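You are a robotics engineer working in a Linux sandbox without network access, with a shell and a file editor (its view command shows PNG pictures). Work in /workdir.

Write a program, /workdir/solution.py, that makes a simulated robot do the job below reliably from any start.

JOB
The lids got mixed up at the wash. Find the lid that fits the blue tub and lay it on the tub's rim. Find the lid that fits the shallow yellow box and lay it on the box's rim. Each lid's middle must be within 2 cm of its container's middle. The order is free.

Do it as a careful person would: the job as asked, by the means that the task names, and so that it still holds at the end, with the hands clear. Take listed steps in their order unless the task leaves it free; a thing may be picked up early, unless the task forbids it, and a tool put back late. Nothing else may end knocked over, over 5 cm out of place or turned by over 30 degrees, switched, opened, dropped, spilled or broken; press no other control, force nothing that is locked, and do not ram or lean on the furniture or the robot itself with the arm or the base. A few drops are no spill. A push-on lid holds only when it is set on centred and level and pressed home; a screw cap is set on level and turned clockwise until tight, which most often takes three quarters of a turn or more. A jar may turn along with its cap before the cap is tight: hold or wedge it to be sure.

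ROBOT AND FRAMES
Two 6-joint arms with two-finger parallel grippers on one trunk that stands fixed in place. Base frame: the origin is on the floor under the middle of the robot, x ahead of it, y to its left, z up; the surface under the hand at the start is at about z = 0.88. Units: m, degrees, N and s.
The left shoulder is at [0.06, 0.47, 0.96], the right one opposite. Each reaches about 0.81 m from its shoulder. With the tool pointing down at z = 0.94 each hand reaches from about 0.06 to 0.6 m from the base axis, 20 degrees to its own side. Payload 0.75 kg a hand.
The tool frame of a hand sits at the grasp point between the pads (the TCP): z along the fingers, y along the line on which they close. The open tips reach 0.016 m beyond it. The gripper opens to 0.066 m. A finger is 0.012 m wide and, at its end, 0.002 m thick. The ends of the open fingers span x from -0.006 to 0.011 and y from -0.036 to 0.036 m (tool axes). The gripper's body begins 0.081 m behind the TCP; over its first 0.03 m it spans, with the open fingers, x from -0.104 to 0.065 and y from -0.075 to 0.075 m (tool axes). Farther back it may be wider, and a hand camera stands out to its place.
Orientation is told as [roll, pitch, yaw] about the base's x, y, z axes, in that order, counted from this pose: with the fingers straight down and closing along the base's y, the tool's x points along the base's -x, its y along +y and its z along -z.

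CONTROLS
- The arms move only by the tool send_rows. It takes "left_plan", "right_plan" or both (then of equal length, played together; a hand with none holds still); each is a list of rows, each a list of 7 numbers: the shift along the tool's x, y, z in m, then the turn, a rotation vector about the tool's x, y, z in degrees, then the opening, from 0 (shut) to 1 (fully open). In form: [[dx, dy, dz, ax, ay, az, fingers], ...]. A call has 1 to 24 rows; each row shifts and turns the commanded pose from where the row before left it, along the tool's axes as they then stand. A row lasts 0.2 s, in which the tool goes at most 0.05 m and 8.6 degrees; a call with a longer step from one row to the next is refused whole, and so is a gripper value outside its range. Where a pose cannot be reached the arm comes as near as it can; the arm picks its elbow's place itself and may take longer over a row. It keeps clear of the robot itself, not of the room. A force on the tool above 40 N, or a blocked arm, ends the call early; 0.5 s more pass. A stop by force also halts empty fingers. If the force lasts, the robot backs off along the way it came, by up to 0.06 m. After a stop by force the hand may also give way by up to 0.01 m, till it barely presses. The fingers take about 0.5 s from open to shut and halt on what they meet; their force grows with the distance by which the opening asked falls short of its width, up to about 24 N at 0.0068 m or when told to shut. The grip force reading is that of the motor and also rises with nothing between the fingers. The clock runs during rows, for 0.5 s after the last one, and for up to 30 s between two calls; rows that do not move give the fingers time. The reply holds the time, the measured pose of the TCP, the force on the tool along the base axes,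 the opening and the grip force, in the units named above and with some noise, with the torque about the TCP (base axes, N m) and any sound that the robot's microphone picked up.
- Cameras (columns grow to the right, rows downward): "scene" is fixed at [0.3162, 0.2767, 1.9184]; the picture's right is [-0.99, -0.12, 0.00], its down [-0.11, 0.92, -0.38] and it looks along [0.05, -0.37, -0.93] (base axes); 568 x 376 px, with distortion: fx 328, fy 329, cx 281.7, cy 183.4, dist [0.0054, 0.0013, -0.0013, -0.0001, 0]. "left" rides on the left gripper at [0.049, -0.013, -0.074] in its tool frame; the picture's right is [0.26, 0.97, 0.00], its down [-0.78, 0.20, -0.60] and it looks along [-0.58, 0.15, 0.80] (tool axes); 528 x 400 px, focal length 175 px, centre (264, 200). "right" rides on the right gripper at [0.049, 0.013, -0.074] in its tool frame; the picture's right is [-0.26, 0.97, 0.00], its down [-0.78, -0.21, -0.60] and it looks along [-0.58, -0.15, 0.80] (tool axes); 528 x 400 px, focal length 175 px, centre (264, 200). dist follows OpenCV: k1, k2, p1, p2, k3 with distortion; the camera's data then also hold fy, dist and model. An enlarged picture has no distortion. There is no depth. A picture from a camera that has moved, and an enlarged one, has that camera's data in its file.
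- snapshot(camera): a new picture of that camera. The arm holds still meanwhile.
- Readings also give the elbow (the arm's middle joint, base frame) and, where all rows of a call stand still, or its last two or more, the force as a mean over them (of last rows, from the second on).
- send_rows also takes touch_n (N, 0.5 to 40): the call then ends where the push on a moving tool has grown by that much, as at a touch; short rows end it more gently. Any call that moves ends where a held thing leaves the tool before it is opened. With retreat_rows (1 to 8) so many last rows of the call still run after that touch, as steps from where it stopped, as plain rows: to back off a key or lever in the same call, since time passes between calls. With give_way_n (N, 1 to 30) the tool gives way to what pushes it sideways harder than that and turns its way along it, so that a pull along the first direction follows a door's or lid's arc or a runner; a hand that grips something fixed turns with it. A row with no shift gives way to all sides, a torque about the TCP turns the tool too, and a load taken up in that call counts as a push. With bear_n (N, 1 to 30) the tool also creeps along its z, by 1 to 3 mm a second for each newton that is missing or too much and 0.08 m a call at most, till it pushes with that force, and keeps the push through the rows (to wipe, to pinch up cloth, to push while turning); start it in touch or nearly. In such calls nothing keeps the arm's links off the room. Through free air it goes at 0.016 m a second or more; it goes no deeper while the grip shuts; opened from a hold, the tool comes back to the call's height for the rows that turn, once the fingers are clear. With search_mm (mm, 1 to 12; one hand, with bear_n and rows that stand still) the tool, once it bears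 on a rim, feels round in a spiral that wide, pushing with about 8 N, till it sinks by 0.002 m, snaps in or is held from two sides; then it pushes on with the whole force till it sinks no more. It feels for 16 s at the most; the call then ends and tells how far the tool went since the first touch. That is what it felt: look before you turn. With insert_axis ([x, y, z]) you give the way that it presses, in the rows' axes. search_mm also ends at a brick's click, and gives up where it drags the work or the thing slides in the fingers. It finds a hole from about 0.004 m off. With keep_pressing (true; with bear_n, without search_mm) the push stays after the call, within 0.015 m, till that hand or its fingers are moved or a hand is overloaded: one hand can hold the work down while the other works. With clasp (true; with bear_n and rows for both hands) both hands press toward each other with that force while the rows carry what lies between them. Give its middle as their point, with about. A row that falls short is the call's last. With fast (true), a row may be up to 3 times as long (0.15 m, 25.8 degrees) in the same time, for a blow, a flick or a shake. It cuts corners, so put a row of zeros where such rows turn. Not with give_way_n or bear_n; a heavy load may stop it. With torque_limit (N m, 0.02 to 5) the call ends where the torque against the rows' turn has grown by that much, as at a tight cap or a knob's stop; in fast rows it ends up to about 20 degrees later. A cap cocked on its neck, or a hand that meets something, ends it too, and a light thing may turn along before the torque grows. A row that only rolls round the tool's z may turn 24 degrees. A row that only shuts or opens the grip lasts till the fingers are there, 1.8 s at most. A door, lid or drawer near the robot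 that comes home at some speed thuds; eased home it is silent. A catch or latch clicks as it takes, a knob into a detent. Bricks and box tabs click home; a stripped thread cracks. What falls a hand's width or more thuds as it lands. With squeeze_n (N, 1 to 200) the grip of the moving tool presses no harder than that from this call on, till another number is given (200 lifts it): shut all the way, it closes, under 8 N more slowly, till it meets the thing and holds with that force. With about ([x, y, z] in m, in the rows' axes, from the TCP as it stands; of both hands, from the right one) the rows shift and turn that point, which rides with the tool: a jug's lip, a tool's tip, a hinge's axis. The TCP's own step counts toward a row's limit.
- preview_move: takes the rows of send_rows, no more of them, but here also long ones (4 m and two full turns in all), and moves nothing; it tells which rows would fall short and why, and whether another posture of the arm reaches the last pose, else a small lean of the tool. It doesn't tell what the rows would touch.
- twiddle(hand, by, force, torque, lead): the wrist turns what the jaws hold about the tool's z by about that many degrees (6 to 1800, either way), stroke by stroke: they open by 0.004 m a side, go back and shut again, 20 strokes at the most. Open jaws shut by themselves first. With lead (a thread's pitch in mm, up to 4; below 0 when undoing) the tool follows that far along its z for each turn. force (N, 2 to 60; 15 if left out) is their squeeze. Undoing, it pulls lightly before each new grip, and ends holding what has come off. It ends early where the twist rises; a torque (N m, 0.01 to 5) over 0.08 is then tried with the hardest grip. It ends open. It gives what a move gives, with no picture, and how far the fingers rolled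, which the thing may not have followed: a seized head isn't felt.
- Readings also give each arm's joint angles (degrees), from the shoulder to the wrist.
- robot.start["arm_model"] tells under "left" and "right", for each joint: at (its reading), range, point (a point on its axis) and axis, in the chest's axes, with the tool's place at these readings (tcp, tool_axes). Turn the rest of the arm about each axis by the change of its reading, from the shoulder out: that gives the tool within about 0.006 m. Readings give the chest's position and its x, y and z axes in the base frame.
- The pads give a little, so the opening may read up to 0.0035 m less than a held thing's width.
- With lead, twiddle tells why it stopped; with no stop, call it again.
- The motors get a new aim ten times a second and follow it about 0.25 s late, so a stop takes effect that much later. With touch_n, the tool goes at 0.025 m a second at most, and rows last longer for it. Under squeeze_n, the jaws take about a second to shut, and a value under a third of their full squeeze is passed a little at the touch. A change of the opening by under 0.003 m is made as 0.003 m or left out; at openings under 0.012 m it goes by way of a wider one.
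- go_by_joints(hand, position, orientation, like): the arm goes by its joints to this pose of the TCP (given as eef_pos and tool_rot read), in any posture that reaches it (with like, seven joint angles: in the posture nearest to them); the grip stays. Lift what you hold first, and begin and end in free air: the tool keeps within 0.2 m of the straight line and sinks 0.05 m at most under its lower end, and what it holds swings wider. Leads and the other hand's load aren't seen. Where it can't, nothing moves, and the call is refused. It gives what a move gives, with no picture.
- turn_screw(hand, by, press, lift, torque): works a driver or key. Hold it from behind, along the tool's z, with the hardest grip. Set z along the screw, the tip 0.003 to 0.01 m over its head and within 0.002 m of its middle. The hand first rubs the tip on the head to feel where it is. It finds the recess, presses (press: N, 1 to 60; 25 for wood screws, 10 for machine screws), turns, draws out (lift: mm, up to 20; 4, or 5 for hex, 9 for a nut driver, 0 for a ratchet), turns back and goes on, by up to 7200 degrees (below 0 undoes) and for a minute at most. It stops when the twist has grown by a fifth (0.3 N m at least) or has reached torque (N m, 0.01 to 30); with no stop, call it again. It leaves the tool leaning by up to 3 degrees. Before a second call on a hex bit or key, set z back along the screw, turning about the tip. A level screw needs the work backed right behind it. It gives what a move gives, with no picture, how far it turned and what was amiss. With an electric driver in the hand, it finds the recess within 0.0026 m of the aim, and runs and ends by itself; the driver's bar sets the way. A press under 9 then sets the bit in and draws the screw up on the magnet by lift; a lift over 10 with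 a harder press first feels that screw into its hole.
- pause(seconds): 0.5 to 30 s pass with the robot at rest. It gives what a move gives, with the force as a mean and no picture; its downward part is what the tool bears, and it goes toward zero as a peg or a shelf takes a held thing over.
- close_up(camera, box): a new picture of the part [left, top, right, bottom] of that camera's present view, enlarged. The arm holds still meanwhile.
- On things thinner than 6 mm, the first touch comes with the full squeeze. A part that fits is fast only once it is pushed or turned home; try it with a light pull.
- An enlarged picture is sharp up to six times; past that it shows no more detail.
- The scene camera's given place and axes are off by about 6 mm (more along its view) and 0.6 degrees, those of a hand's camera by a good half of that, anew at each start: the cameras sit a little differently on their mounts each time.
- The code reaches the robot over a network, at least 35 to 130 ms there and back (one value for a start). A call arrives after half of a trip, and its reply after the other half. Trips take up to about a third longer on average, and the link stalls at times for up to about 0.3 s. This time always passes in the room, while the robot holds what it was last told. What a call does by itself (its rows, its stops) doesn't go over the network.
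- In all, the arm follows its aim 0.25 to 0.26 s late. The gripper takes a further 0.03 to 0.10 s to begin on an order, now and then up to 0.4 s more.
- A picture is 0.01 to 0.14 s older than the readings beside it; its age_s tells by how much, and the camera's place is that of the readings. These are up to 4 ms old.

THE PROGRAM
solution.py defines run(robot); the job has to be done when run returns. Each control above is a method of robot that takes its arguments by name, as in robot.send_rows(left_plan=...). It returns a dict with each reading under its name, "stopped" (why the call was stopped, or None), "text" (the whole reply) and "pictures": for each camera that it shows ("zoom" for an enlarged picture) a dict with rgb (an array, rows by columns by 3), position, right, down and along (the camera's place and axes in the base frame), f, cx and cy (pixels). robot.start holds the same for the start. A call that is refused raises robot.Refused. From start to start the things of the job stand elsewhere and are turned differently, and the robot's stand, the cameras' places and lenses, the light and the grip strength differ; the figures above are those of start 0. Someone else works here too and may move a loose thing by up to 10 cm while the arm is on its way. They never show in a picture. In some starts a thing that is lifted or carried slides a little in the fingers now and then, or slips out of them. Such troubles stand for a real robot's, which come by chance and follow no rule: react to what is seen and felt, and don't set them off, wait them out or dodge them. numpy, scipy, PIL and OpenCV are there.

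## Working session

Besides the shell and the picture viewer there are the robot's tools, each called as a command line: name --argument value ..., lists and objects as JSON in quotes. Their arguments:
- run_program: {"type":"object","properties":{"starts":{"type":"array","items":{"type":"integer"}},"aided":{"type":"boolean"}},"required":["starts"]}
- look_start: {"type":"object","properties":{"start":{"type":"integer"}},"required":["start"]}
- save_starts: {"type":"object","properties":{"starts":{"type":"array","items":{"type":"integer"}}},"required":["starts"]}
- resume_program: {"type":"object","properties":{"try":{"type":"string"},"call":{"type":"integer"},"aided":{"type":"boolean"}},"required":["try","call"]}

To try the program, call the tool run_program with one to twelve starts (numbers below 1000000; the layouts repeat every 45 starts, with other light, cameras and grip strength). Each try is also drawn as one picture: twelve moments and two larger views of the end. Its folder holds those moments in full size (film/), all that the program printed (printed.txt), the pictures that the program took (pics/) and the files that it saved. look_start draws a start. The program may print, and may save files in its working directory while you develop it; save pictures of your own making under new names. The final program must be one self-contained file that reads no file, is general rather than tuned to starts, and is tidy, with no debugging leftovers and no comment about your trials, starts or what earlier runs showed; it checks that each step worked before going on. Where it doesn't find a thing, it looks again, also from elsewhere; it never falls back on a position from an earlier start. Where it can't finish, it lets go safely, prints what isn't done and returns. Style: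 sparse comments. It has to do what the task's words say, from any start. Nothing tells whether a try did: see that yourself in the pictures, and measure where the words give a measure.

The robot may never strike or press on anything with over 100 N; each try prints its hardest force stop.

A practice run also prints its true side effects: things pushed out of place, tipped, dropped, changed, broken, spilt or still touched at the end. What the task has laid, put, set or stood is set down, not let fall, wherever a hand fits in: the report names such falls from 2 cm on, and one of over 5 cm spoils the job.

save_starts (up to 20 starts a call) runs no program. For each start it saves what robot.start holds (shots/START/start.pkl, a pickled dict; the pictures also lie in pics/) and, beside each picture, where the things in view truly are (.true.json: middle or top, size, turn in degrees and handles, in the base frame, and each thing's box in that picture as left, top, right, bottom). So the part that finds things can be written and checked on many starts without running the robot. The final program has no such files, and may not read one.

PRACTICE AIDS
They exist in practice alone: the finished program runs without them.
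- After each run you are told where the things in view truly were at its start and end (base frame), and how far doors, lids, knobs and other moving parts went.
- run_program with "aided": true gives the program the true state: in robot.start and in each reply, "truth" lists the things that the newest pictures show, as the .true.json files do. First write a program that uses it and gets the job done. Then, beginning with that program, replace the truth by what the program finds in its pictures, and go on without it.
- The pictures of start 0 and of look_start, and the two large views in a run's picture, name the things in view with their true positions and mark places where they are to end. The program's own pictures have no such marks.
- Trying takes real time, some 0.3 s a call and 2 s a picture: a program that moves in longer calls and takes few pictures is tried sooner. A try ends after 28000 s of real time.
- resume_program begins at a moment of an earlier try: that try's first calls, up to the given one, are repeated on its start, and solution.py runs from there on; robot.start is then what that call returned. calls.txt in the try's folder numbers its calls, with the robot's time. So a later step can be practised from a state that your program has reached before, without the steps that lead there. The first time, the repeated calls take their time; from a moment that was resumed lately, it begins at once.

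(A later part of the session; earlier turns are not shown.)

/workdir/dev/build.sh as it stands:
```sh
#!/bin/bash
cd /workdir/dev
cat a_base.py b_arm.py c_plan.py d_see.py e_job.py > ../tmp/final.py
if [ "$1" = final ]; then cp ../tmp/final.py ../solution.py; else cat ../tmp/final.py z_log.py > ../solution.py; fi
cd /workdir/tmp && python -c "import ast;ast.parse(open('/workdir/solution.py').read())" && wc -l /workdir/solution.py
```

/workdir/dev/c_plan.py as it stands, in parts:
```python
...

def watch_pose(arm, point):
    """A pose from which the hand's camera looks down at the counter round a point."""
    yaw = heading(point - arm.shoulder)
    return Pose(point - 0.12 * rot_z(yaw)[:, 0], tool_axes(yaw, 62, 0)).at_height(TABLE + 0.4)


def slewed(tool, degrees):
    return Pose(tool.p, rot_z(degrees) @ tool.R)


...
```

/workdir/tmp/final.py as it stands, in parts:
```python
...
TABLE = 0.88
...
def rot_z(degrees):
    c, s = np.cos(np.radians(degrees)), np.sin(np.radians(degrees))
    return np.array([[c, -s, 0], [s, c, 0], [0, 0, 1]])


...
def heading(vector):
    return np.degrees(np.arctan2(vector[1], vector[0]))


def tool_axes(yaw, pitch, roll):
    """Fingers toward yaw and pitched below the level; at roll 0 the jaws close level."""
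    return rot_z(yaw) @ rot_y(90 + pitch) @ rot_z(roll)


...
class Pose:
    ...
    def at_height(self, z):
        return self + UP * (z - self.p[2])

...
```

```bash
cd /workdir; python - <<'EOF'
s=open('dev/c_plan.py').read()
a=s.index('def watch_pose'); b=s.index('def slewed(')
s=s[:a]+'''def watch_pose(arm, point):
    """A pose from which the hand's camera looks down at the counter round a point."""
    yaw, distance = heading(point - arm.shoulder), np.linalg.norm((point - arm.shoulder)[:2])
    short = max(0.12, distance - 0.43)
    R = tool_axes(yaw, heading([short, 0.24]), 0)
    return Pose(point - short * rot_z(yaw)[:, 0], R).at_height(TABLE + 0.37)


'''+s[b:]
open('dev/c_plan.py','w').write(s)
EOF
python dev/pt4.py 1 1 | head -1; dev/build.sh
cat > dev/lg.sh <<'EOF'
#!/bin/bash
# compact log view: lg.sh run [grep-pattern]
sed 's/ c \[[^]]*\]//g; s/  */ /g; s/\. / /g; s/\.\]/]/g; s/moved/m/; s/check_hold/ch/; s/\[ /[/g' /workdir/runs/$1/log.txt | grep -E "${2:-.}" | cut -c1-150
EOF
chmod +x dev/lg.sh
```

```text
[[17, 29, 23, 36, 22, 29, 48, 44, 17], [17, 29, 23, 36, 22, 29, 48, 44, 17]]
1149 /workdir/solution.py
```

run_program --starts '[93,95,103,56,46,47]' --aided true

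```text
start 93: the program ran to its end; ended at 158 s after 139 calls; force stops 0; side effects: none; picture: runs/016_start93/film.png
truly, at the start (base frame, m): blue tub lid middle [0.42, 0.22, 1.009], turned -180.0 degrees; blue tub middle [0.375, -0.017, 0.908], turned -74.0 degrees; yellow food box lid middle [0.48, -0.45, 1.009], turned 90.0 degrees; yellow food box middle [0.56, -0.22, 1.006], turned 180.0 degrees; sugar pot middle [0.42, 0.22, 0.942], turned 90.0 degrees; mixing bowl middle [0.56, -0.22, 0.935], turned 90.0 degrees; measuring cup middle [0.48, -0.45, 0.943], turned 90.0 degrees; mug middle [0.617, 0.216, 0.936], turned -85.0 degrees; top counter drawer middle [0.543, 0.449, 0.744], slid to 0.0 (shut 0.0, open 0.46)
truly, at the end (base frame, m): blue tub lid middle [0.376, -0.016, 0.936], turned 105.0 degrees; blue tub middle [0.375, -0.017, 0.908], turned -74.0 degrees; yellow food box lid middle [0.56, -0.223, 1.022], turned -180.0 degrees; yellow food box middle [0.56, -0.22, 1.006], turned 180.0 degrees; sugar pot lid middle [0.42, -0.69, 0.915], turned 90.0 degrees; measuring cup middle [0.48, -0.45, 0.943], turned 90.0 degrees
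truly, parts that move: top counter drawer slides from 0 (shut) to 460 (open) mm: 0 at the start, 0 to 0 on the way, 0 at the end; calculator zero key slides from 0 (shut) to 2 (open) mm: -0 at the start, -0 to -0 on the way, -0 at the end; calculator clear key slides from 0 (shut) to 2 (open) mm: -0 at the start, -0 to -0 on the way, -0 at the end; calculator one key slides from 0 (shut) to 2 (open) mm: -0 at the start, -0 to -0 on the way, -0 at the end; calculator divide key slides from 0 (shut) to 2 (open) mm: -0 at the start, -0 to -0 on the way, -0 at the end; calculator three key slides from 0 (shut) to 2 (open) mm: -0 at the start, -0 to -0 on the way, -0 at the end; calculator two key slides from 0 (shut) to 2 (open) mm: -0 at the start, -0 to -0 on the way, -0 at the end; calculator five key slides from 0 (shut) to 2 (open) mm: -0 at the start, -0 to -0 on the way, -0 at the end

start 95: the program ran to its end; ended at 160 s after 135 calls; force stops 0; side effects: none; picture: runs/016_start95/film.png
truly, at the start (base frame, m): blue tub lid middle [0.42, 0.17, 1.009], turned -180.0 degrees; blue tub middle [0.41, -0.062, 0.908], turned 90.0 degrees; yellow food box lid middle [0.48, -0.5, 1.009], turned 90.0 degrees; yellow food box middle [0.56, -0.27, 1.006], turned 180.0 degrees; mixing bowl middle [0.56, -0.27, 0.935], turned 90.0 degrees; measuring cup middle [0.48, -0.5, 0.943], turned 90.0 degrees; sugar pot middle [0.42, 0.17, 0.942], turned 90.0 degrees; mug middle [0.617, 0.166, 0.936], turned -85.0 degrees; top counter drawer middle [0.543, 0.399, 0.744], slid to 0.0 (shut 0.0, open 0.46)
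truly, at the end (base frame, m): blue tub lid middle [0.411, -0.059, 0.936], turned -90.0 degrees; blue tub middle [0.41, -0.062, 0.908], turned 89.0 degrees; yellow food box lid middle [0.56, -0.27, 1.022], turned 178.0 degrees; yellow food box middle [0.56, -0.27, 1.006], turned 180.0 degrees; sugar pot lid middle [0.36, -0.7, 0.915], turned 90.0 degrees; measuring cup middle [0.48, -0.5, 0.943], turned 90.0 degrees
truly, parts that move: top counter drawer slides from 0 (shut) to 460 (open) mm: 0 at the start, 0 to 0 on the way, 0 at the end; calculator four key slides from 0 (shut) to 2 (open) mm: -0 at the start, -0 to -0 on the way, -0 at the end; calculator three key slides from 0 (shut) to 2 (open) mm: -0 at the start, -0 to -0 on the way, -0 at the end; calculator five key slides from 0 (shut) to 2 (open) mm: -0 at the start, -0 to -0 on the way, -0 at the end; calculator seven key slides from 0 (shut) to 2 (open) mm: -0 at the start, -0 to -0 on the way, -0 at the end; calculator plus key slides from 0 (shut) to 2 (open) mm: -0 at the start, -0 to -0 on the way, -0 at the end; calculator six key slides from 0 (shut) to 2 (open) mm: -0 at the start, -0 to -0 on the way, -0 at the end; calculator eight key slides from 0 (shut) to 2 (open) mm: -0 at the start, -0 to -0 on the way, -0 at the end

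start 103: the program ran to its end; ended at 155 s after 141 calls; force stops 0; side effects: none; picture: runs/016_start103/film.png
truly, at the start (base frame, m): blue tub lid middle [0.47, 0.17, 1.009], turned -180.0 degrees; blue tub middle [0.417, -0.031, 0.908], turned -57.0 degrees; yellow food box lid middle [0.53, -0.5, 1.009], turned 90.0 degrees; yellow food box middle [0.61, -0.27, 1.006], turned 180.0 degrees; mixing bowl middle [0.61, -0.27, 0.935], turned 90.0 degrees; sugar pot middle [0.47, 0.17, 0.942], turned 90.0 degrees; measuring cup middle [0.53, -0.5, 0.943], turned 90.0 degrees; top counter drawer middle [0.593, 0.399, 0.744], slid to 0.0 (shut 0.0, open 0.46); mug middle [0.667, 0.166, 0.936], turned -85.0 degrees
truly, at the end (base frame, m): blue tub lid middle [0.417, -0.036, 0.936], turned 122.0 degrees; blue tub middle [0.418, -0.033, 0.908], turned -57.0 degrees; yellow food box lid middle [0.61, -0.266, 1.022], turned -180.0 degrees; yellow food box middle [0.61, -0.27, 1.006], turned -180.0 degrees; sugar pot lid middle [0.409, -0.7, 0.915], turned 90.0 degrees; measuring cup middle [0.53, -0.5, 0.943], turned 90.0 degrees
truly, parts that move: top counter drawer slides from 0 (shut) to 460 (open) mm: 0 at the start, 0 to 0 on the way, 0 at the end; calculator zero key slides from 0 (shut) to 2 (open) mm: -0 at the start, -0 to -0 on the way, -0 at the end; calculator clear key slides from 0 (shut) to 2 (open) mm: -0 at the start, -0 to -0 on the way, -0 at the end; calculator divide key slides from 0 (shut) to 2 (open) mm: -0 at the start, -0 to -0 on the way, -0 at the end; calculator equals key slides from 0 (shut) to 2 (open) mm: -0 at the start, -0 to -0 on the way, -0 at the end; calculator two key slides from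 0 (shut) to 2 (open) mm: -0 at the start, -0 to -0 on the way, -0 at the end; calculator one key slides from 0 (shut) to 2 (open) mm: -0 at the start, -0 to -0 on the way, -0 at the end; calculator three key slides from 0 (shut) to 2 (open) mm: -0 at the start, -0 to -0 on the way, -0 at the end

start 56: the program ran to its end; ended at 165 s after 145 calls; force stops 0; side effects: none; picture: runs/016_start56/film.png
truly, at the start (base frame, m): blue tub lid middle [0.42, 0.17, 1.009], turned -180.0 degrees; blue tub middle [0.401, -0.003, 0.908], turned -129.0 degrees; yellow food box lid middle [0.48, -0.5, 1.009], turned 90.0 degrees; yellow food box middle [0.56, -0.27, 1.006], turned -180.0 degrees; measuring cup middle [0.48, -0.5, 0.943], turned 90.0 degrees; mixing bowl middle [0.56, -0.27, 0.935], turned 90.0 degrees; sugar pot middle [0.42, 0.17, 0.942], turned 90.0 degrees; sugar pot lid middle [0.42, -0.63, 0.915], turned 90.0 degrees; mug middle [0.617, 0.167, 0.936], turned -85.0 degrees; top counter drawer middle [0.543, 0.399, 0.744], slid to 0.0 (shut 0.0, open 0.46)
truly, at the end (base frame, m): blue tub lid middle [0.402, -0.006, 0.936], turned -130.0 degrees; blue tub middle [0.402, -0.003, 0.908], turned -129.0 degrees; yellow food box lid middle [0.561, -0.266, 1.022], turned -180.0 degrees; yellow food box middle [0.56, -0.27, 1.006], turned -180.0 degrees; sugar pot lid middle [0.42, -0.63, 0.915], turned 90.0 degrees; measuring cup middle [0.48, -0.5, 0.943], turned 90.0 degrees
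truly, parts that move: top counter drawer slides from 0 (shut) to 460 (open) mm: 0 at the start, 0 to 0 on the way, 0 at the end; calculator clear key slides from 0 (shut) to 2 (open) mm: -0 at the start, -0 to -0 on the way, -0 at the end; calculator zero key slides from 0 (shut) to 2 (open) mm: -0 at the start, -0 to -0 on the way, -0 at the end; calculator one key slides from 0 (shut) to 2 (open) mm: -0 at the start, -0 to -0 on the way, -0 at the end; calculator divide key slides from 0 (shut) to 2 (open) mm: -0 at the start, -0 to -0 on the way, -0 at the end; calculator two key slides from 0 (shut) to 2 (open) mm: -0 at the start, -0 to -0 on the way, -0 at the end; calculator equals key slides from 0 (shut) to 2 (open) mm: -0 at the start, -0 to -0 on the way, -0 at the end; calculator three key slides from 0 (shut) to 2 (open) mm: -0 at the start, -0 to -0 on the way, -0 at the end

start 46: the program ran to its end; ended at 166 s after 153 calls; force stops 0; side effects: none; picture: runs/016_start46/film.png
truly, at the start (base frame, m): blue tub lid middle [0.42, 0.22, 1.009], turned -180.0 degrees; blue tub middle [0.37, -0.01, 0.908], turned 87.0 degrees; yellow food box lid middle [0.48, -0.45, 1.009], turned 90.0 degrees; yellow food box middle [0.56, -0.22, 1.006], turned 180.0 degrees; sugar pot middle [0.42, 0.22, 0.942], turned 90.0 degrees; mixing bowl middle [0.56, -0.22, 0.935], turned 90.0 degrees; measuring cup middle [0.48, -0.45, 0.943], turned 90.0 degrees; mug middle [0.617, 0.216, 0.936], turned -85.0 degrees; top counter drawer middle [0.543, 0.449, 0.744], slid to 0.0 (shut 0.0, open 0.46)
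truly, at the end (base frame, m): blue tub lid middle [0.369, -0.013, 0.936], turned -93.0 degrees; blue tub middle [0.37, -0.01, 0.908], turned 87.0 degrees; yellow food box lid middle [0.56, -0.219, 1.022], turned 180.0 degrees; yellow food box middle [0.56, -0.22, 1.006], turned 180.0 degrees; sugar pot lid middle [0.398, -0.65, 0.915], turned 90.0 degrees; measuring cup middle [0.48, -0.45, 0.943], turned 90.0 degrees
truly, parts that move: top counter drawer slides from 0 (shut) to 460 (open) mm: 0 at the start, 0 to 0 on the way, 0 at the end; calculator clear key slides from 0 (shut) to 2 (open) mm: -0 at the start, -0 to -0 on the way, -0 at the end; calculator zero key slides from 0 (shut) to 2 (open) mm: -0 at the start, -0 to -0 on the way, -0 at the end; calculator one key slides from 0 (shut) to 2 (open) mm: -0 at the start, -0 to -0 on the way, -0 at the end; calculator divide key slides from 0 (shut) to 2 (open) mm: -0 at the start, -0 to -0 on the way, -0 at the end; calculator two key slides from 0 (shut) to 2 (open) mm: -0 at the start, -0 to -0 on the way, -0 at the end; calculator equals key slides from 0 (shut) to 2 (open) mm: -0 at the start, -0 to -0 on the way, -0 at the end; calculator four key slides from 0 (shut) to 2 (open) mm: -0 at the start, -0 to -0 on the way, -0 at the end

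start 47: the program ran to its end; ended at 156 s after 135 calls; force stops 0; side effects: none; picture: runs/016_start47/film.png
truly, at the start (base frame, m): blue tub lid middle [0.42, 0.27, 1.009], turned -180.0 degrees; blue tub middle [0.421, 0.087, 0.908], turned 75.0 degrees; yellow food box lid middle [0.48, -0.4, 1.009], turned 90.0 degrees; yellow food box middle [0.56, -0.17, 1.006], turned 180.0 degrees; sugar pot middle [0.42, 0.27, 0.942], turned 90.0 degrees; mixing bowl middle [0.56, -0.17, 0.935], turned 90.0 degrees; measuring cup middle [0.48, -0.4, 0.943], turned 90.0 degrees; calculator equals key middle [0.62, 0.137, 0.899], slid to -0.0 (shut 0.0, open 0.002); calculator divide key middle [0.625, 0.16, 0.899], slid to -0.0 (shut 0.0, open 0.002); mug middle [0.617, 0.266, 0.936], turned -85.0 degrees
truly, at the end (base frame, m): blue tub lid middle [0.42, 0.089, 0.938], turned -103.0 degrees; blue tub middle [0.421, 0.087, 0.908], turned 75.0 degrees; yellow food box lid middle [0.559, -0.168, 1.022], turned -179.0 degrees; yellow food box middle [0.56, -0.17, 1.006], turned -180.0 degrees; sugar pot lid middle [0.464, -0.6, 0.915], turned 90.0 degrees; measuring cup middle [0.48, -0.4, 0.943], turned 90.0 degrees
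truly, parts that move: calculator equals key slides from 0 (shut) to 2 (open) mm: -0 at the start, -0 to -0 on the way, -0 at the end; calculator divide key slides from 0 (shut) to 2 (open) mm: -0 at the start, -0 to -0 on the way, -0 at the end; top counter drawer slides from 0 (shut) to 460 (open) mm: 0 at the start, 0 to 0 on the way, 0 at the end; calculator plus key slides from 0 (shut) to 2 (open) mm: -0 at the start, -0 to -0 on the way, -0 at the end; calculator zero key slides from 0 (shut) to 2 (open) mm: -0 at the start, -0 to -0 on the way, -0 at the end; calculator three key slides from 0 (shut) to 2 (open) mm: -0 at the start, -0 to -0 on the way, -0 at the end; calculator two key slides from 0 (shut) to 2 (open) mm: -0 at the start, -0 to -0 on the way, -0 at the end; calculator minus key slides from 0 (shut) to 2 (open) mm: -0 at the start, -0 to -0 on the way, -0 at the end
```

```bash
cd /workdir; ls; ls dev runs | head -120; wc -l dev/*.py solution.py; cat dev/build.sh
```

```text
dev
pics
runs
shots
solution.py
start0
tmp
dev:
a_base.py
aided.py
b_arm.py
build.sh
c_plan.py
cover.py
d_see.py
data.py
e1.py
e2.py
e3.py
e_job.py
lg.sh
lib0.py
lm.py
mont.py
plantest.py
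pt2.py
pt3.py
pt4.py
show.py
t1.py
t2.py
t3.py
t4.py
t5.py
t6.py
t7.py
t8.py
t9.py
v.py
vt.py
z_log.py

runs:
002_start1
003_start0
004_start0
005_start0
006_start1
006_start4
007_start1
008_start1
009_start10
009_start11
009_start12
009_start14
009_start19
009_start2
009_start3
009_start4
010_start0
010_start13
010_start15
010_start16
010_start17
010_start18
010_start48
010_start5
010_start6
010_start7
010_start8
010_start9
011_start0
012_start0
012_start10
013_start0
013_start10
013_start17
013_start4
016_start103
016_start46
016_start47
016_start56
016_start93
016_start95
   130 dev/a_base.py
    95 dev/aided.py
   157 dev/b_arm.py
   197 dev/c_plan.py
    19 dev/cover.py
   292 dev/d_see.py
     7 dev/data.py
    25 dev/e1.py
    32 dev/e2.py
    17 dev/e3.py
   311 dev/e_job.py
    80 dev/lib0.py
    22 dev/lm.py
    11 dev/mont.py
    25 dev/plantest.py
    11 dev/pt2.py
    28 dev/pt3.py
    30 dev/pt4.py
     4 dev/show.py
    18 dev/t1.py
     7 dev/t2.py
    13 dev/t3.py
    24 dev/t4.py
    22 dev/t5.py
    22 dev/t6.py
    17 dev/t7.py
    19 dev/t8.py
    15 dev/t9.py
    13 dev/v.py
    20 dev/vt.py
    62 dev/z_log.py
  1149 solution.py
  2894 total
#!/bin/bash
cd /workdir/dev
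cat a_base.py b_arm.py c_plan.py d_see.py e_job.py > ../tmp/final.py
if [ "$1" = final ]; then cp ../tmp/final.py ../solution.py; else cat ../tmp/final.py z_log.py > ../solution.py; fi
cd /workdir/tmp && python -c "import ast;ast.parse(open('/workdir/solution.py').read())" && wc -l /workdir/solution.py
```

```bash
cd /workdir; cat dev/a_base.py dev/b_arm.py dev/c_plan.py
```

```text
"""Lay the fitting lids on the blue tub and on the yellow box.

A lid is wider than the jaws open, so it is pinched by its faces at an edge, laid on the rim
a little short so that the lower finger stays outside the wall, and then pushed to the middle.
"""
import itertools
import warnings
from contextlib import suppress
from dataclasses import dataclass, replace

import cv2
import numpy as np
from scipy import ndimage
from scipy.spatial.transform import Rotation

TABLE = 0.88
UP = np.array([0.0, 0.0, 1.0])
TIP = 0.016
LID_THICKNESS = 0.008
FLANGE = 0.004
OVERHANG = 0.002
WALL = 0.003
STAND_RADIUS = 0.05


class Trouble(Exception):
    """A step did not work out."""


def rot_y(degrees):
    c, s = np.cos(np.radians(degrees)), np.sin(np.radians(degrees))
    return np.array([[c, 0, s], [0, 1, 0], [-s, 0, c]])


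def rot_z(degrees):
    c, s = np.cos(np.radians(degrees)), np.sin(np.radians(degrees))
    return np.array([[c, -s, 0], [s, c, 0], [0, 0, 1]])


def turn(vector):
    return Rotation.from_rotvec(vector).as_matrix()


def turn_vector(R):
    return Rotation.from_matrix(R).as_rotvec()


def heading(vector):
    return np.degrees(np.arctan2(vector[1], vector[0]))


def tool_axes(yaw, pitch, roll):
    """Fingers toward yaw and pitched below the level; at roll 0 the jaws close level."""
    return rot_z(yaw) @ rot_y(90 + pitch) @ rot_z(roll)


@dataclass(frozen=True)
class Pose:
    p: np.ndarray
    R: np.ndarray

    def __matmul__(self, other):
        return Pose(self.p + self.R @ other.p, self.R @ other.R)

    def __add__(self, shift):
        return Pose(self.p + shift, self.R)

    def inverse(self):
        return Pose(-self.R.T @ self.p, self.R.T)

    def apply(self, points):
        return np.asarray(points) @ self.R.T + self.p

    def at_height(self, z):
        return self + UP * (z - self.p[2])

    def gap(self, other):
        """Distance in m and angle in degrees to another pose."""
        angle = np.degrees(np.linalg.norm(turn_vector(self.R.T @ other.R)))
        return np.linalg.norm(other.p - self.p), angle

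    def line_to(self, other, step, angle_step):
        distance, angle = self.gap(other)
        count = int(max(1, np.ceil(distance / step), np.ceil(angle / angle_step)))
        vector = turn_vector(self.R.T @ other.R)
        return [Pose(self.p + (other.p - self.p) * k, self.R @ turn(vector * k))
                for k in np.arange(1, count + 1) / count]

    @property
    def yaw(self):
        return heading(self.R[:, 0])

    @property
    def tilt(self):
        return np.degrees(np.arccos(np.clip(self.R[2, 2], -1, 1)))

    def levelled(self):
        return Pose(self.p, rot_z(self.yaw))


@dataclass(eq=False)
class Thing:
    """A box-shaped thing. Its pose is the middle of its top, with x along its length."""
    name: str
    colour: str
    length: float
    width: float
    height: float
    hollow: bool
    pose: Pose = None
    stand: Pose = None

    def half(self, side):
        """Distance from the middle to a side; sides count quarter turns from +x."""
        return (self.length, self.width)[side % 2] / 2

    @property
    def depth(self):
        return self.height if self.hollow else LID_THICKNESS

    @property
    def raised(self):
        return self.pose.p[2] - self.depth > TABLE + 0.045


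def lid_for(container):
    return Thing('lid of the ' + container.name, container.colour, container.length + 2 * OVERHANG,
                 container.width + 2 * OVERHANG, FLANGE, False)


class Arm:
    """Kinematics and straight moves of one arm, with the joints' friction lag fed forward.

    pose is the tool as read from the motors, tool is where the cameras place it, and error lies between them.
    """
    JOINTS = [0, 1, 3, 4, 5, 6]
    LAG = np.array([0.25, 0.85, 0.55, 0.3, 0.35, 0.3])
    PARKED = np.array([-35.0, -45.0, 105.0, 0.0, 70.0, 0.0])
    FINGERS_DOWN = np.diag([-1.0, 1.0, -1.0])

    def __init__(self, robot, side, readings):
        self.robot, self.side, self.readings = robot, side, readings
        model = robot.start['arm_model'][side]
        points = np.array(model['point']) + robot.start['chest position']
        tcp = np.array(model['tcp']) + robot.start['chest position']
        self.sign = -1 if side == 'left' else 1
        self.limits = np.array(model['range'])[self.JOINTS]
        self.shoulder = points[1]
        upper = points[3] - points[1]
        self.upper = np.linalg.norm(upper)
        self.fore = np.linalg.norm(points[5] - points[3])
        self.hand = np.linalg.norm(tcp - points[5])
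        outward = rot_z(self.sign * model['at'][0])[:, 0]
        self.crook = np.degrees(np.arctan2(upper @ outward, upper[2])) - model['at'][1]
        self.opening = 1.0
        self.error = Pose(np.zeros(3), np.eye(3))
        self.sag = np.array([0.0, -0.7, -0.35, 0.0, 0.0, 0.0])
        self.command = self.forward(self.joints + self.sag)

    @property
    def pose(self):
        R = Rotation.from_euler('xyz', self.readings[self.side + '_tool_rot'], degrees=True).as_matrix()
        return Pose(np.array(self.readings[self.side + '_eef_pos']), R @ self.FINGERS_DOWN)

    @property
    def tool(self):
        return self.pose @ self.error

    @tool.setter
    def tool(self, seen):
        self.error = self.pose.inverse() @ seen

    @property
    def joints(self):
        return np.array(self.readings[self.side + '_joint angles'])[self.JOINTS]

    @property
    def width(self):
        return self.readings[self.side + '_gripper_width']

    def elbow(self, q):
        return self.shoulder + rot_z(self.sign * q[0]) @ rot_y(q[1] + self.crook)[:, 2] * self.upper

    def forward(self, q):
        fore = rot_z(self.sign * q[0]) @ rot_y(q[1] + q[2])
        R = fore @ rot_z(self.sign * q[3]) @ rot_y(q[4]) @ rot_z(self.sign * q[5])
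        return Pose(self.elbow(q) + fore[:, 2] * self.fore + R[:, 2] * self.hand, R)

    def solve(self, pose, bend):
        """Joint angles for a pose with the wrist bent to the given side, ranges aside."""
        wrist = pose.p - self.hand * pose.R[:, 2] - self.shoulder
        cosine = (wrist @ wrist - self.upper ** 2 - self.fore ** 2) / (2 * self.upper * self.fore)
        fold = np.arccos(np.clip(cosine, -1, 1))
        lean = np.arctan2(np.hypot(*wrist[:2]), wrist[2]) - np.arctan2(
            self.fore * np.sin(fold), self.upper + self.fore * np.cos(fold))
        swing, lift, fold = heading(wrist), np.degrees(lean) - self.crook, np.degrees(fold) + self.crook
        M = (rot_z(swing) @ rot_y(lift + fold)).T @ pose.R
        return np.array([self.sign * swing, lift, fold, self.sign * heading(bend * M[:2, 2]),
                         bend * np.degrees(np.arccos(np.clip(M[2, 2], -1, 1))),
                         self.sign * heading(bend * M[2, :2] * [-1, 1])])

    def slack(self, q):
        """Degrees left to the nearest joint stop, stretched or folded elbow, or straight wrist."""
        stops = np.minimum(q - self.limits[:, 0], self.limits[:, 1] - q).min()
        return min(stops, q[2] - self.crook - 18, 168 - q[2], abs(q[4]) - 14, 115 - abs(q[0]))

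    def path_slack(self, poses, bend):
        """The least slack on straight moves through the poses."""
        line = poses[:1] + [pose for a, b in zip(poses, poses[1:]) for pose in a.line_to(b, 0.03, 6)]
        q = np.array([self.solve(pose, bend) for pose in line])
        if len(q) > 1 and np.abs(np.diff(q, axis=0)).max() > 60:
            return -90.0
        return min(self.slack(row) for row in q)

    @property
    def bend(self):
        return 1 if self.joints[4] >= 0 else -1

    def note(self, reply):
        self.readings.update(reply)
        if reply['stopped'] or any('out of reach' in key for key in reply):
            self.command = self.forward(self.joints + self.sag)
        if reply['stopped']:
            raise Trouble(f"the {self.side} arm stopped: {reply['stopped']}")

    def swing_to(self, pose, bend):
        """Change posture through free air."""
        q = self.solve(pose, bend)
        with warnings.catch_warnings():
            warnings.simplefilter('ignore')
            angles = Rotation.from_matrix(pose.R @ self.FINGERS_DOWN).as_euler('xyz', degrees=True)
        reply = self.robot.go_by_joints(hand=self.side, position=pose.p.tolist(), orientation=angles.tolist(),
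                                        like=np.insert(q, 2, 0).tolist())
        self.command, self.error = pose, Pose(np.zeros(3), np.eye(3))
        self.note(reply)

    @property
    def parked(self):
        return np.abs(self.joints - self.PARKED).max() < 6

    def park(self):
        self.swing_to(self.forward(self.PARKED), 1)

    def send(self, rows):
        for first in range(0, len(rows), 24):
            self.note(self.robot.send_rows(**{self.side + '_plan': rows[first:first + 24]}))

    def move(self, goal, step=0.03):
        goal, bend = goal @ self.error.inverse(), self.bend
        q = self.solve(self.pose, bend)
        lag = self.solve(self.command, bend) - q - self.sag
        line = self.pose.line_to(goal, step, 200 * step)
        swiftest = np.abs(np.diff([q] + [self.solve(pose, bend) for pose in line], axis=0)).max()
        if swiftest > 12:
            step *= max(0.25, 12 / swiftest)
            line = self.pose.line_to(goal, step, 200 * step)
        rows, travel = [], np.zeros(6)
        for pose in line:
            change = (self.solve(pose, bend) - q + 180) % 360 - 180
            q = q + change
            lag = np.clip(lag + change * 2.5, np.minimum(lag, -self.LAG), np.maximum(lag, self.LAG))
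            travel = np.where(travel * change > 0, travel + change, change)
            for aim in self.command.line_to(self.forward(q + self.sag + lag), 0.048, 8.4):
                row = self.command.inverse() @ aim
                rows.append([*row.p.tolist(), *np.degrees(turn_vector(row.R)).tolist(), self.opening])
                self.command = aim
        self.send(rows)
        if self.bend == bend:
            seen = self.solve(self.command, bend) - self.solve(self.pose, bend) - self.LAG * np.sign(travel)
            self.sag += np.where(np.abs(travel) > 1, 0.6, 0) * np.clip(seen - self.sag, -2, 2)

    def reach(self, goal, step=0.03, within=0.0015):
        """Move, and correct by the readings until the tool is there."""
        for _ in range(5):
            self.move(goal, step)
            distance, angle = self.tool.gap(goal)
            if distance < within and angle < 0.8:
                return
        if distance > 0.012:
            raise Trouble(f'the {self.side} hand does not get to its goal')

    def set_jaws(self, opening, rows=1):
        stages = np.linspace(self.opening, opening, rows + 1)[1:]
        self.opening = float(opening)
        self.send([[0, 0, 0, 0, 0, 0, float(stage)] for stage in stages])


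# The hand as balls (x, y, z, radius) in the tool frame: rail, camera, bracket, motor, wrist, finger roots.
HAND = np.array(
    [(x, y, -0.087, 0.012) for x in (-0.012, 0.012) for y in (-0.064, -0.04, 0.04, 0.064)]
    + [(0.052, 0, -0.077, 0.025), (-0.045, 0, -0.1, 0.025), (-0.087, 0, -0.118, 0.028)]
    + [(0, 0, -0.11, 0.036), (0, 0, -0.15, 0.038), (0, 0, -0.2, 0.045)]
    + [(x, y, -0.05, 0.014) for x in (-0.016, 0.016) for y in (-0.04, 0.04)])
BACK_OFF = 0.04
SURVEY_RISE = 0.06
CARRY_RISE = 0.1
SWING_RISE = 0.045
PUSH_RISE = 0.13
PUSH_GAP = 0.025


def obstacles(things, lifted=None):
    """The things and their stands as upright prisms: (pose of the top, half sizes, rounding, depth)."""
    prisms = []
    for thing in things:
        if thing is not lifted:
            prisms.append((thing.pose.levelled(), np.array([thing.half(0), thing.half(1)]), 0, thing.depth))
        if thing.stand:
            prisms.append((thing.stand, np.zeros(2), thing.half(0) - 0.005 if thing.hollow else STAND_RADIUS, 1))
    return prisms


def clearance(tool, prisms):
    points, radii = tool.apply(HAND[:, :3]), HAND[:, 3]
    least = (points[:, 2] - radii).min() - TABLE
    for top, half, rounding, depth in prisms:
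        local = (points - top.p) @ top.R
        beside = np.linalg.norm(np.maximum(np.abs(local[:, :2]) - half, 0), axis=1) - rounding
        above = np.maximum(local[:, 2], -depth - local[:, 2])
        least = min(least, (np.hypot(np.maximum(beside, 0), np.maximum(above, 0)) - radii).min())
    return least


def backed_off(tool, distance=BACK_OFF):
    return tool + -distance * rot_z(heading(tool.R[:, 2]))[:, 0]


def crowding(gap):
    return 6 * max(0, 1 - gap / 0.035) ** 2


def straining(slack):
    return 4 * max(0, 1 - slack / 20) ** 2


def tipped(pose, downhill, hinge, degrees):
    """The pose tilted toward a heading of its own frame, about a line through its point hinge."""
    axis = Pose(hinge, rot_z(downhill))
    return pose @ axis @ Pose(np.zeros(3), rot_y(degrees)) @ axis.inverse()


def take_pose(lid, grip):
    """The tool's pose for the pinch. The lid gets tipped on its stand, which keeps the hand's rail high."""
    inward = grip.R[:, 2]
    lever = STAND_RADIUS - grip.p @ inward
    tilt = min(8, np.degrees(0.015 / lever))
    return tipped(lid.pose.levelled(), heading(inward), inward * STAND_RADIUS - UP * LID_THICKNESS, tilt) @ grip


def lay_pose(container, lid, grip, side, end):
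    """The lid's pose at release: far edge on the rim, and short enough for the lower finger to pass the wall.

    grip is the tool in the lid's frame, side the gripped side, and end (0 or 1) the way round.
    """
    outward = rot_z(90 * side)[:, 0]
    tips = grip.apply([[-0.006, 0, TIP], [0.009, 0, TIP]]) @ outward
    short = container.half(side) - tips.min() + 0.012
    flat = Pose(container.pose.p + UP * FLANGE, rot_z(container.pose.yaw + 180 * end))
    flat = flat + flat.R @ outward * short
    for tilt in range(3, 19):
        pose = tipped(flat, 90 * side + 180, -outward * lid.half(side) - UP * FLANGE, tilt)
        if clearance(pose @ grip, []) > 0.016:
            break
    return pose


@dataclass
class Grasp:
    arm: Arm
    bend: int
    grip: Pose
    side: int
    end: int
    cost: float


def edge_grips(lid):
    """Pinches at the lid's edges whose lower finger misses the stand: (side, tool in the lid's frame, cost)."""
    for side, slant, roll in itertools.product(range(4), range(-40, 41, 5), (-90, 90)):
        reach = lid.half(side + 1) - 0.022
        for along in np.linspace(-reach, reach, 2 * int(reach / 0.015) + 1):
            free = STAND_RADIUS + 0.003
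            depth = min(0.02, lid.half(side) - np.sqrt(max(0, free ** 2 - max(0, abs(along) - 0.008) ** 2)))
            if depth > 0.016:
                R = tool_axes(90 * side + 180 + slant, 0, roll)
                tip = rot_z(90 * side) @ [lid.half(side) - depth, along, -LID_THICKNESS / 2]
                cost = (slant / 25) ** 2 + (along / reach) ** 2
                yield side, Pose(tip - R[:, 2] * TIP, R), cost


def carried(tool, height, pitch=0):
    """The tool raised, with its jaws closing upright."""
    return Pose(tool.p, tool_axes(heading(tool.R[:, 2]), pitch, np.copysign(90, tool.R[2, 1]))).at_height(height)


def aloft(tool, height):
    """Where swings to and from a pose near the work begin and end."""
    return carried(tool, height + SWING_RISE, 20)


def watch_pose(arm, point):
    """A pose from which the hand's camera looks down at the counter round a point."""
    yaw, distance = heading(point - arm.shoulder), np.linalg.norm((point - arm.shoulder)[:2])
    short = max(0.12, distance - 0.43)
    R = tool_axes(yaw, heading([short, 0.24]), 0)
    return Pose(point - short * rot_z(yaw)[:, 0], R).at_height(TABLE + 0.37)


def slewed(tool, degrees):
    return Pose(tool.p, rot_z(degrees) @ tool.R)


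def plan_grasp(arms, lid, container, others, height):
    """The arm, pinch and way round with the most room at both ends of the carry."""
    prisms = obstacles(others + [container, lid])
    later = obstacles(others + [container, lid], lifted=lid)
    options = []
    for side, grip, cost in edge_grips(lid):
        take = take_pose(lid, grip)
        ways = [(arm, bend) for arm in arms for bend in (1, -1) if arm.slack(arm.solve(take, bend)) > 2]
        if not ways:
            continue
        gap = min(clearance(take, prisms), clearance(backed_off(take), prisms))
        if gap < 0.006:
            continue
        # Close to the robot the counter is least likely to be cluttered.
        cost += crowding(gap) + 10 * max(0, np.hypot(*backed_off(take, 0.09).p[:2]) - 0.45)
        for end in (0, 1):
            give = lay_pose(container, lid, grip, side, end) @ grip
            for arm, bend in ways:
                slack = min(arm.slack(arm.solve(pose, bend)) for pose in (take, slewed(give, -4), slewed(give, 4)))
                if slack > 1:
                    gap = min(clearance(give, later), clearance(backed_off(give), later))
                    if gap > 0.006:
                        total = cost + crowding(gap) + 0.7 * (arm.sign * grip.R[2, 1] < 0)
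                        options.append((Grasp(arm, bend, grip, side, end, total + 1.5 * straining(slack)), take, give))
    best = None
    for grasp, take, give in sorted(options, key=lambda option: option[0].cost):
        if best and grasp.cost >= best.cost:
            break
        ready = backed_off(take)
        path = [aloft(ready, height), ready + UP * SURVEY_RISE, ready, take, carried(take, height),
                carried(give, height), give, backed_off(give), carried(backed_off(give), height)]
        slack = grasp.arm.path_slack(path, grasp.bend)
        grasp.cost += 0.3 * straining(slack)
        if slack > 2 and (best is None or grasp.cost < best.cost):
            best = grasp
    return best


@dataclass
class Push:
    arm: Arm
    bend: int
    start: Pose
    finish: Pose
    cost: float


def plan_push(arms, start, finish, things):
    """Shut fingers, pointing steeply down, whose leading edge goes from one point to another."""
    prisms = obstacles(things)
    way = (finish - start) / np.linalg.norm(finish - start)
    outline = np.array([[-0.009, 0, 0.003], [0.011, 0, 0.003], [0.001, -0.005, 0.003], [0.001, 0.005, 0.003]])
    options = []
    for pitch, slant, roll in itertools.product((60, 72, 85), (0, -40, 40, -90, 90, 180), (0, 90, -90, 180)):
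        if slant == 180 and pitch < 72:
            continue
        R = tool_axes(heading(way) + slant, pitch, roll)
        edge = max(outline @ R.T, key=lambda point: point @ way)
        ends = [Pose(start - edge, R), Pose(finish - edge, R)]
        gap = min(clearance(pose, prisms) for pose in ends)
        for arm, bend in itertools.product(arms, (1, -1)):
            slack = min(arm.slack(arm.solve(pose, bend)) for pose in [ends[0] + UP * PUSH_RISE] + ends)
            if slack > 2 and gap > 0.006:
                cost = (straining(slack) + crowding(gap) + ((pitch - 68) / 15) ** 2 + abs(slant) / 60
                        + 0.3 * (roll % 180 != 0))
                options.append(Push(arm, bend, *ends, cost))
    for push in sorted(options, key=lambda option: option.cost):
        if push.arm.path_slack([push.start + UP * PUSH_RISE, push.start, push.finish], push.bend) > 2:
            return push
    return None
```

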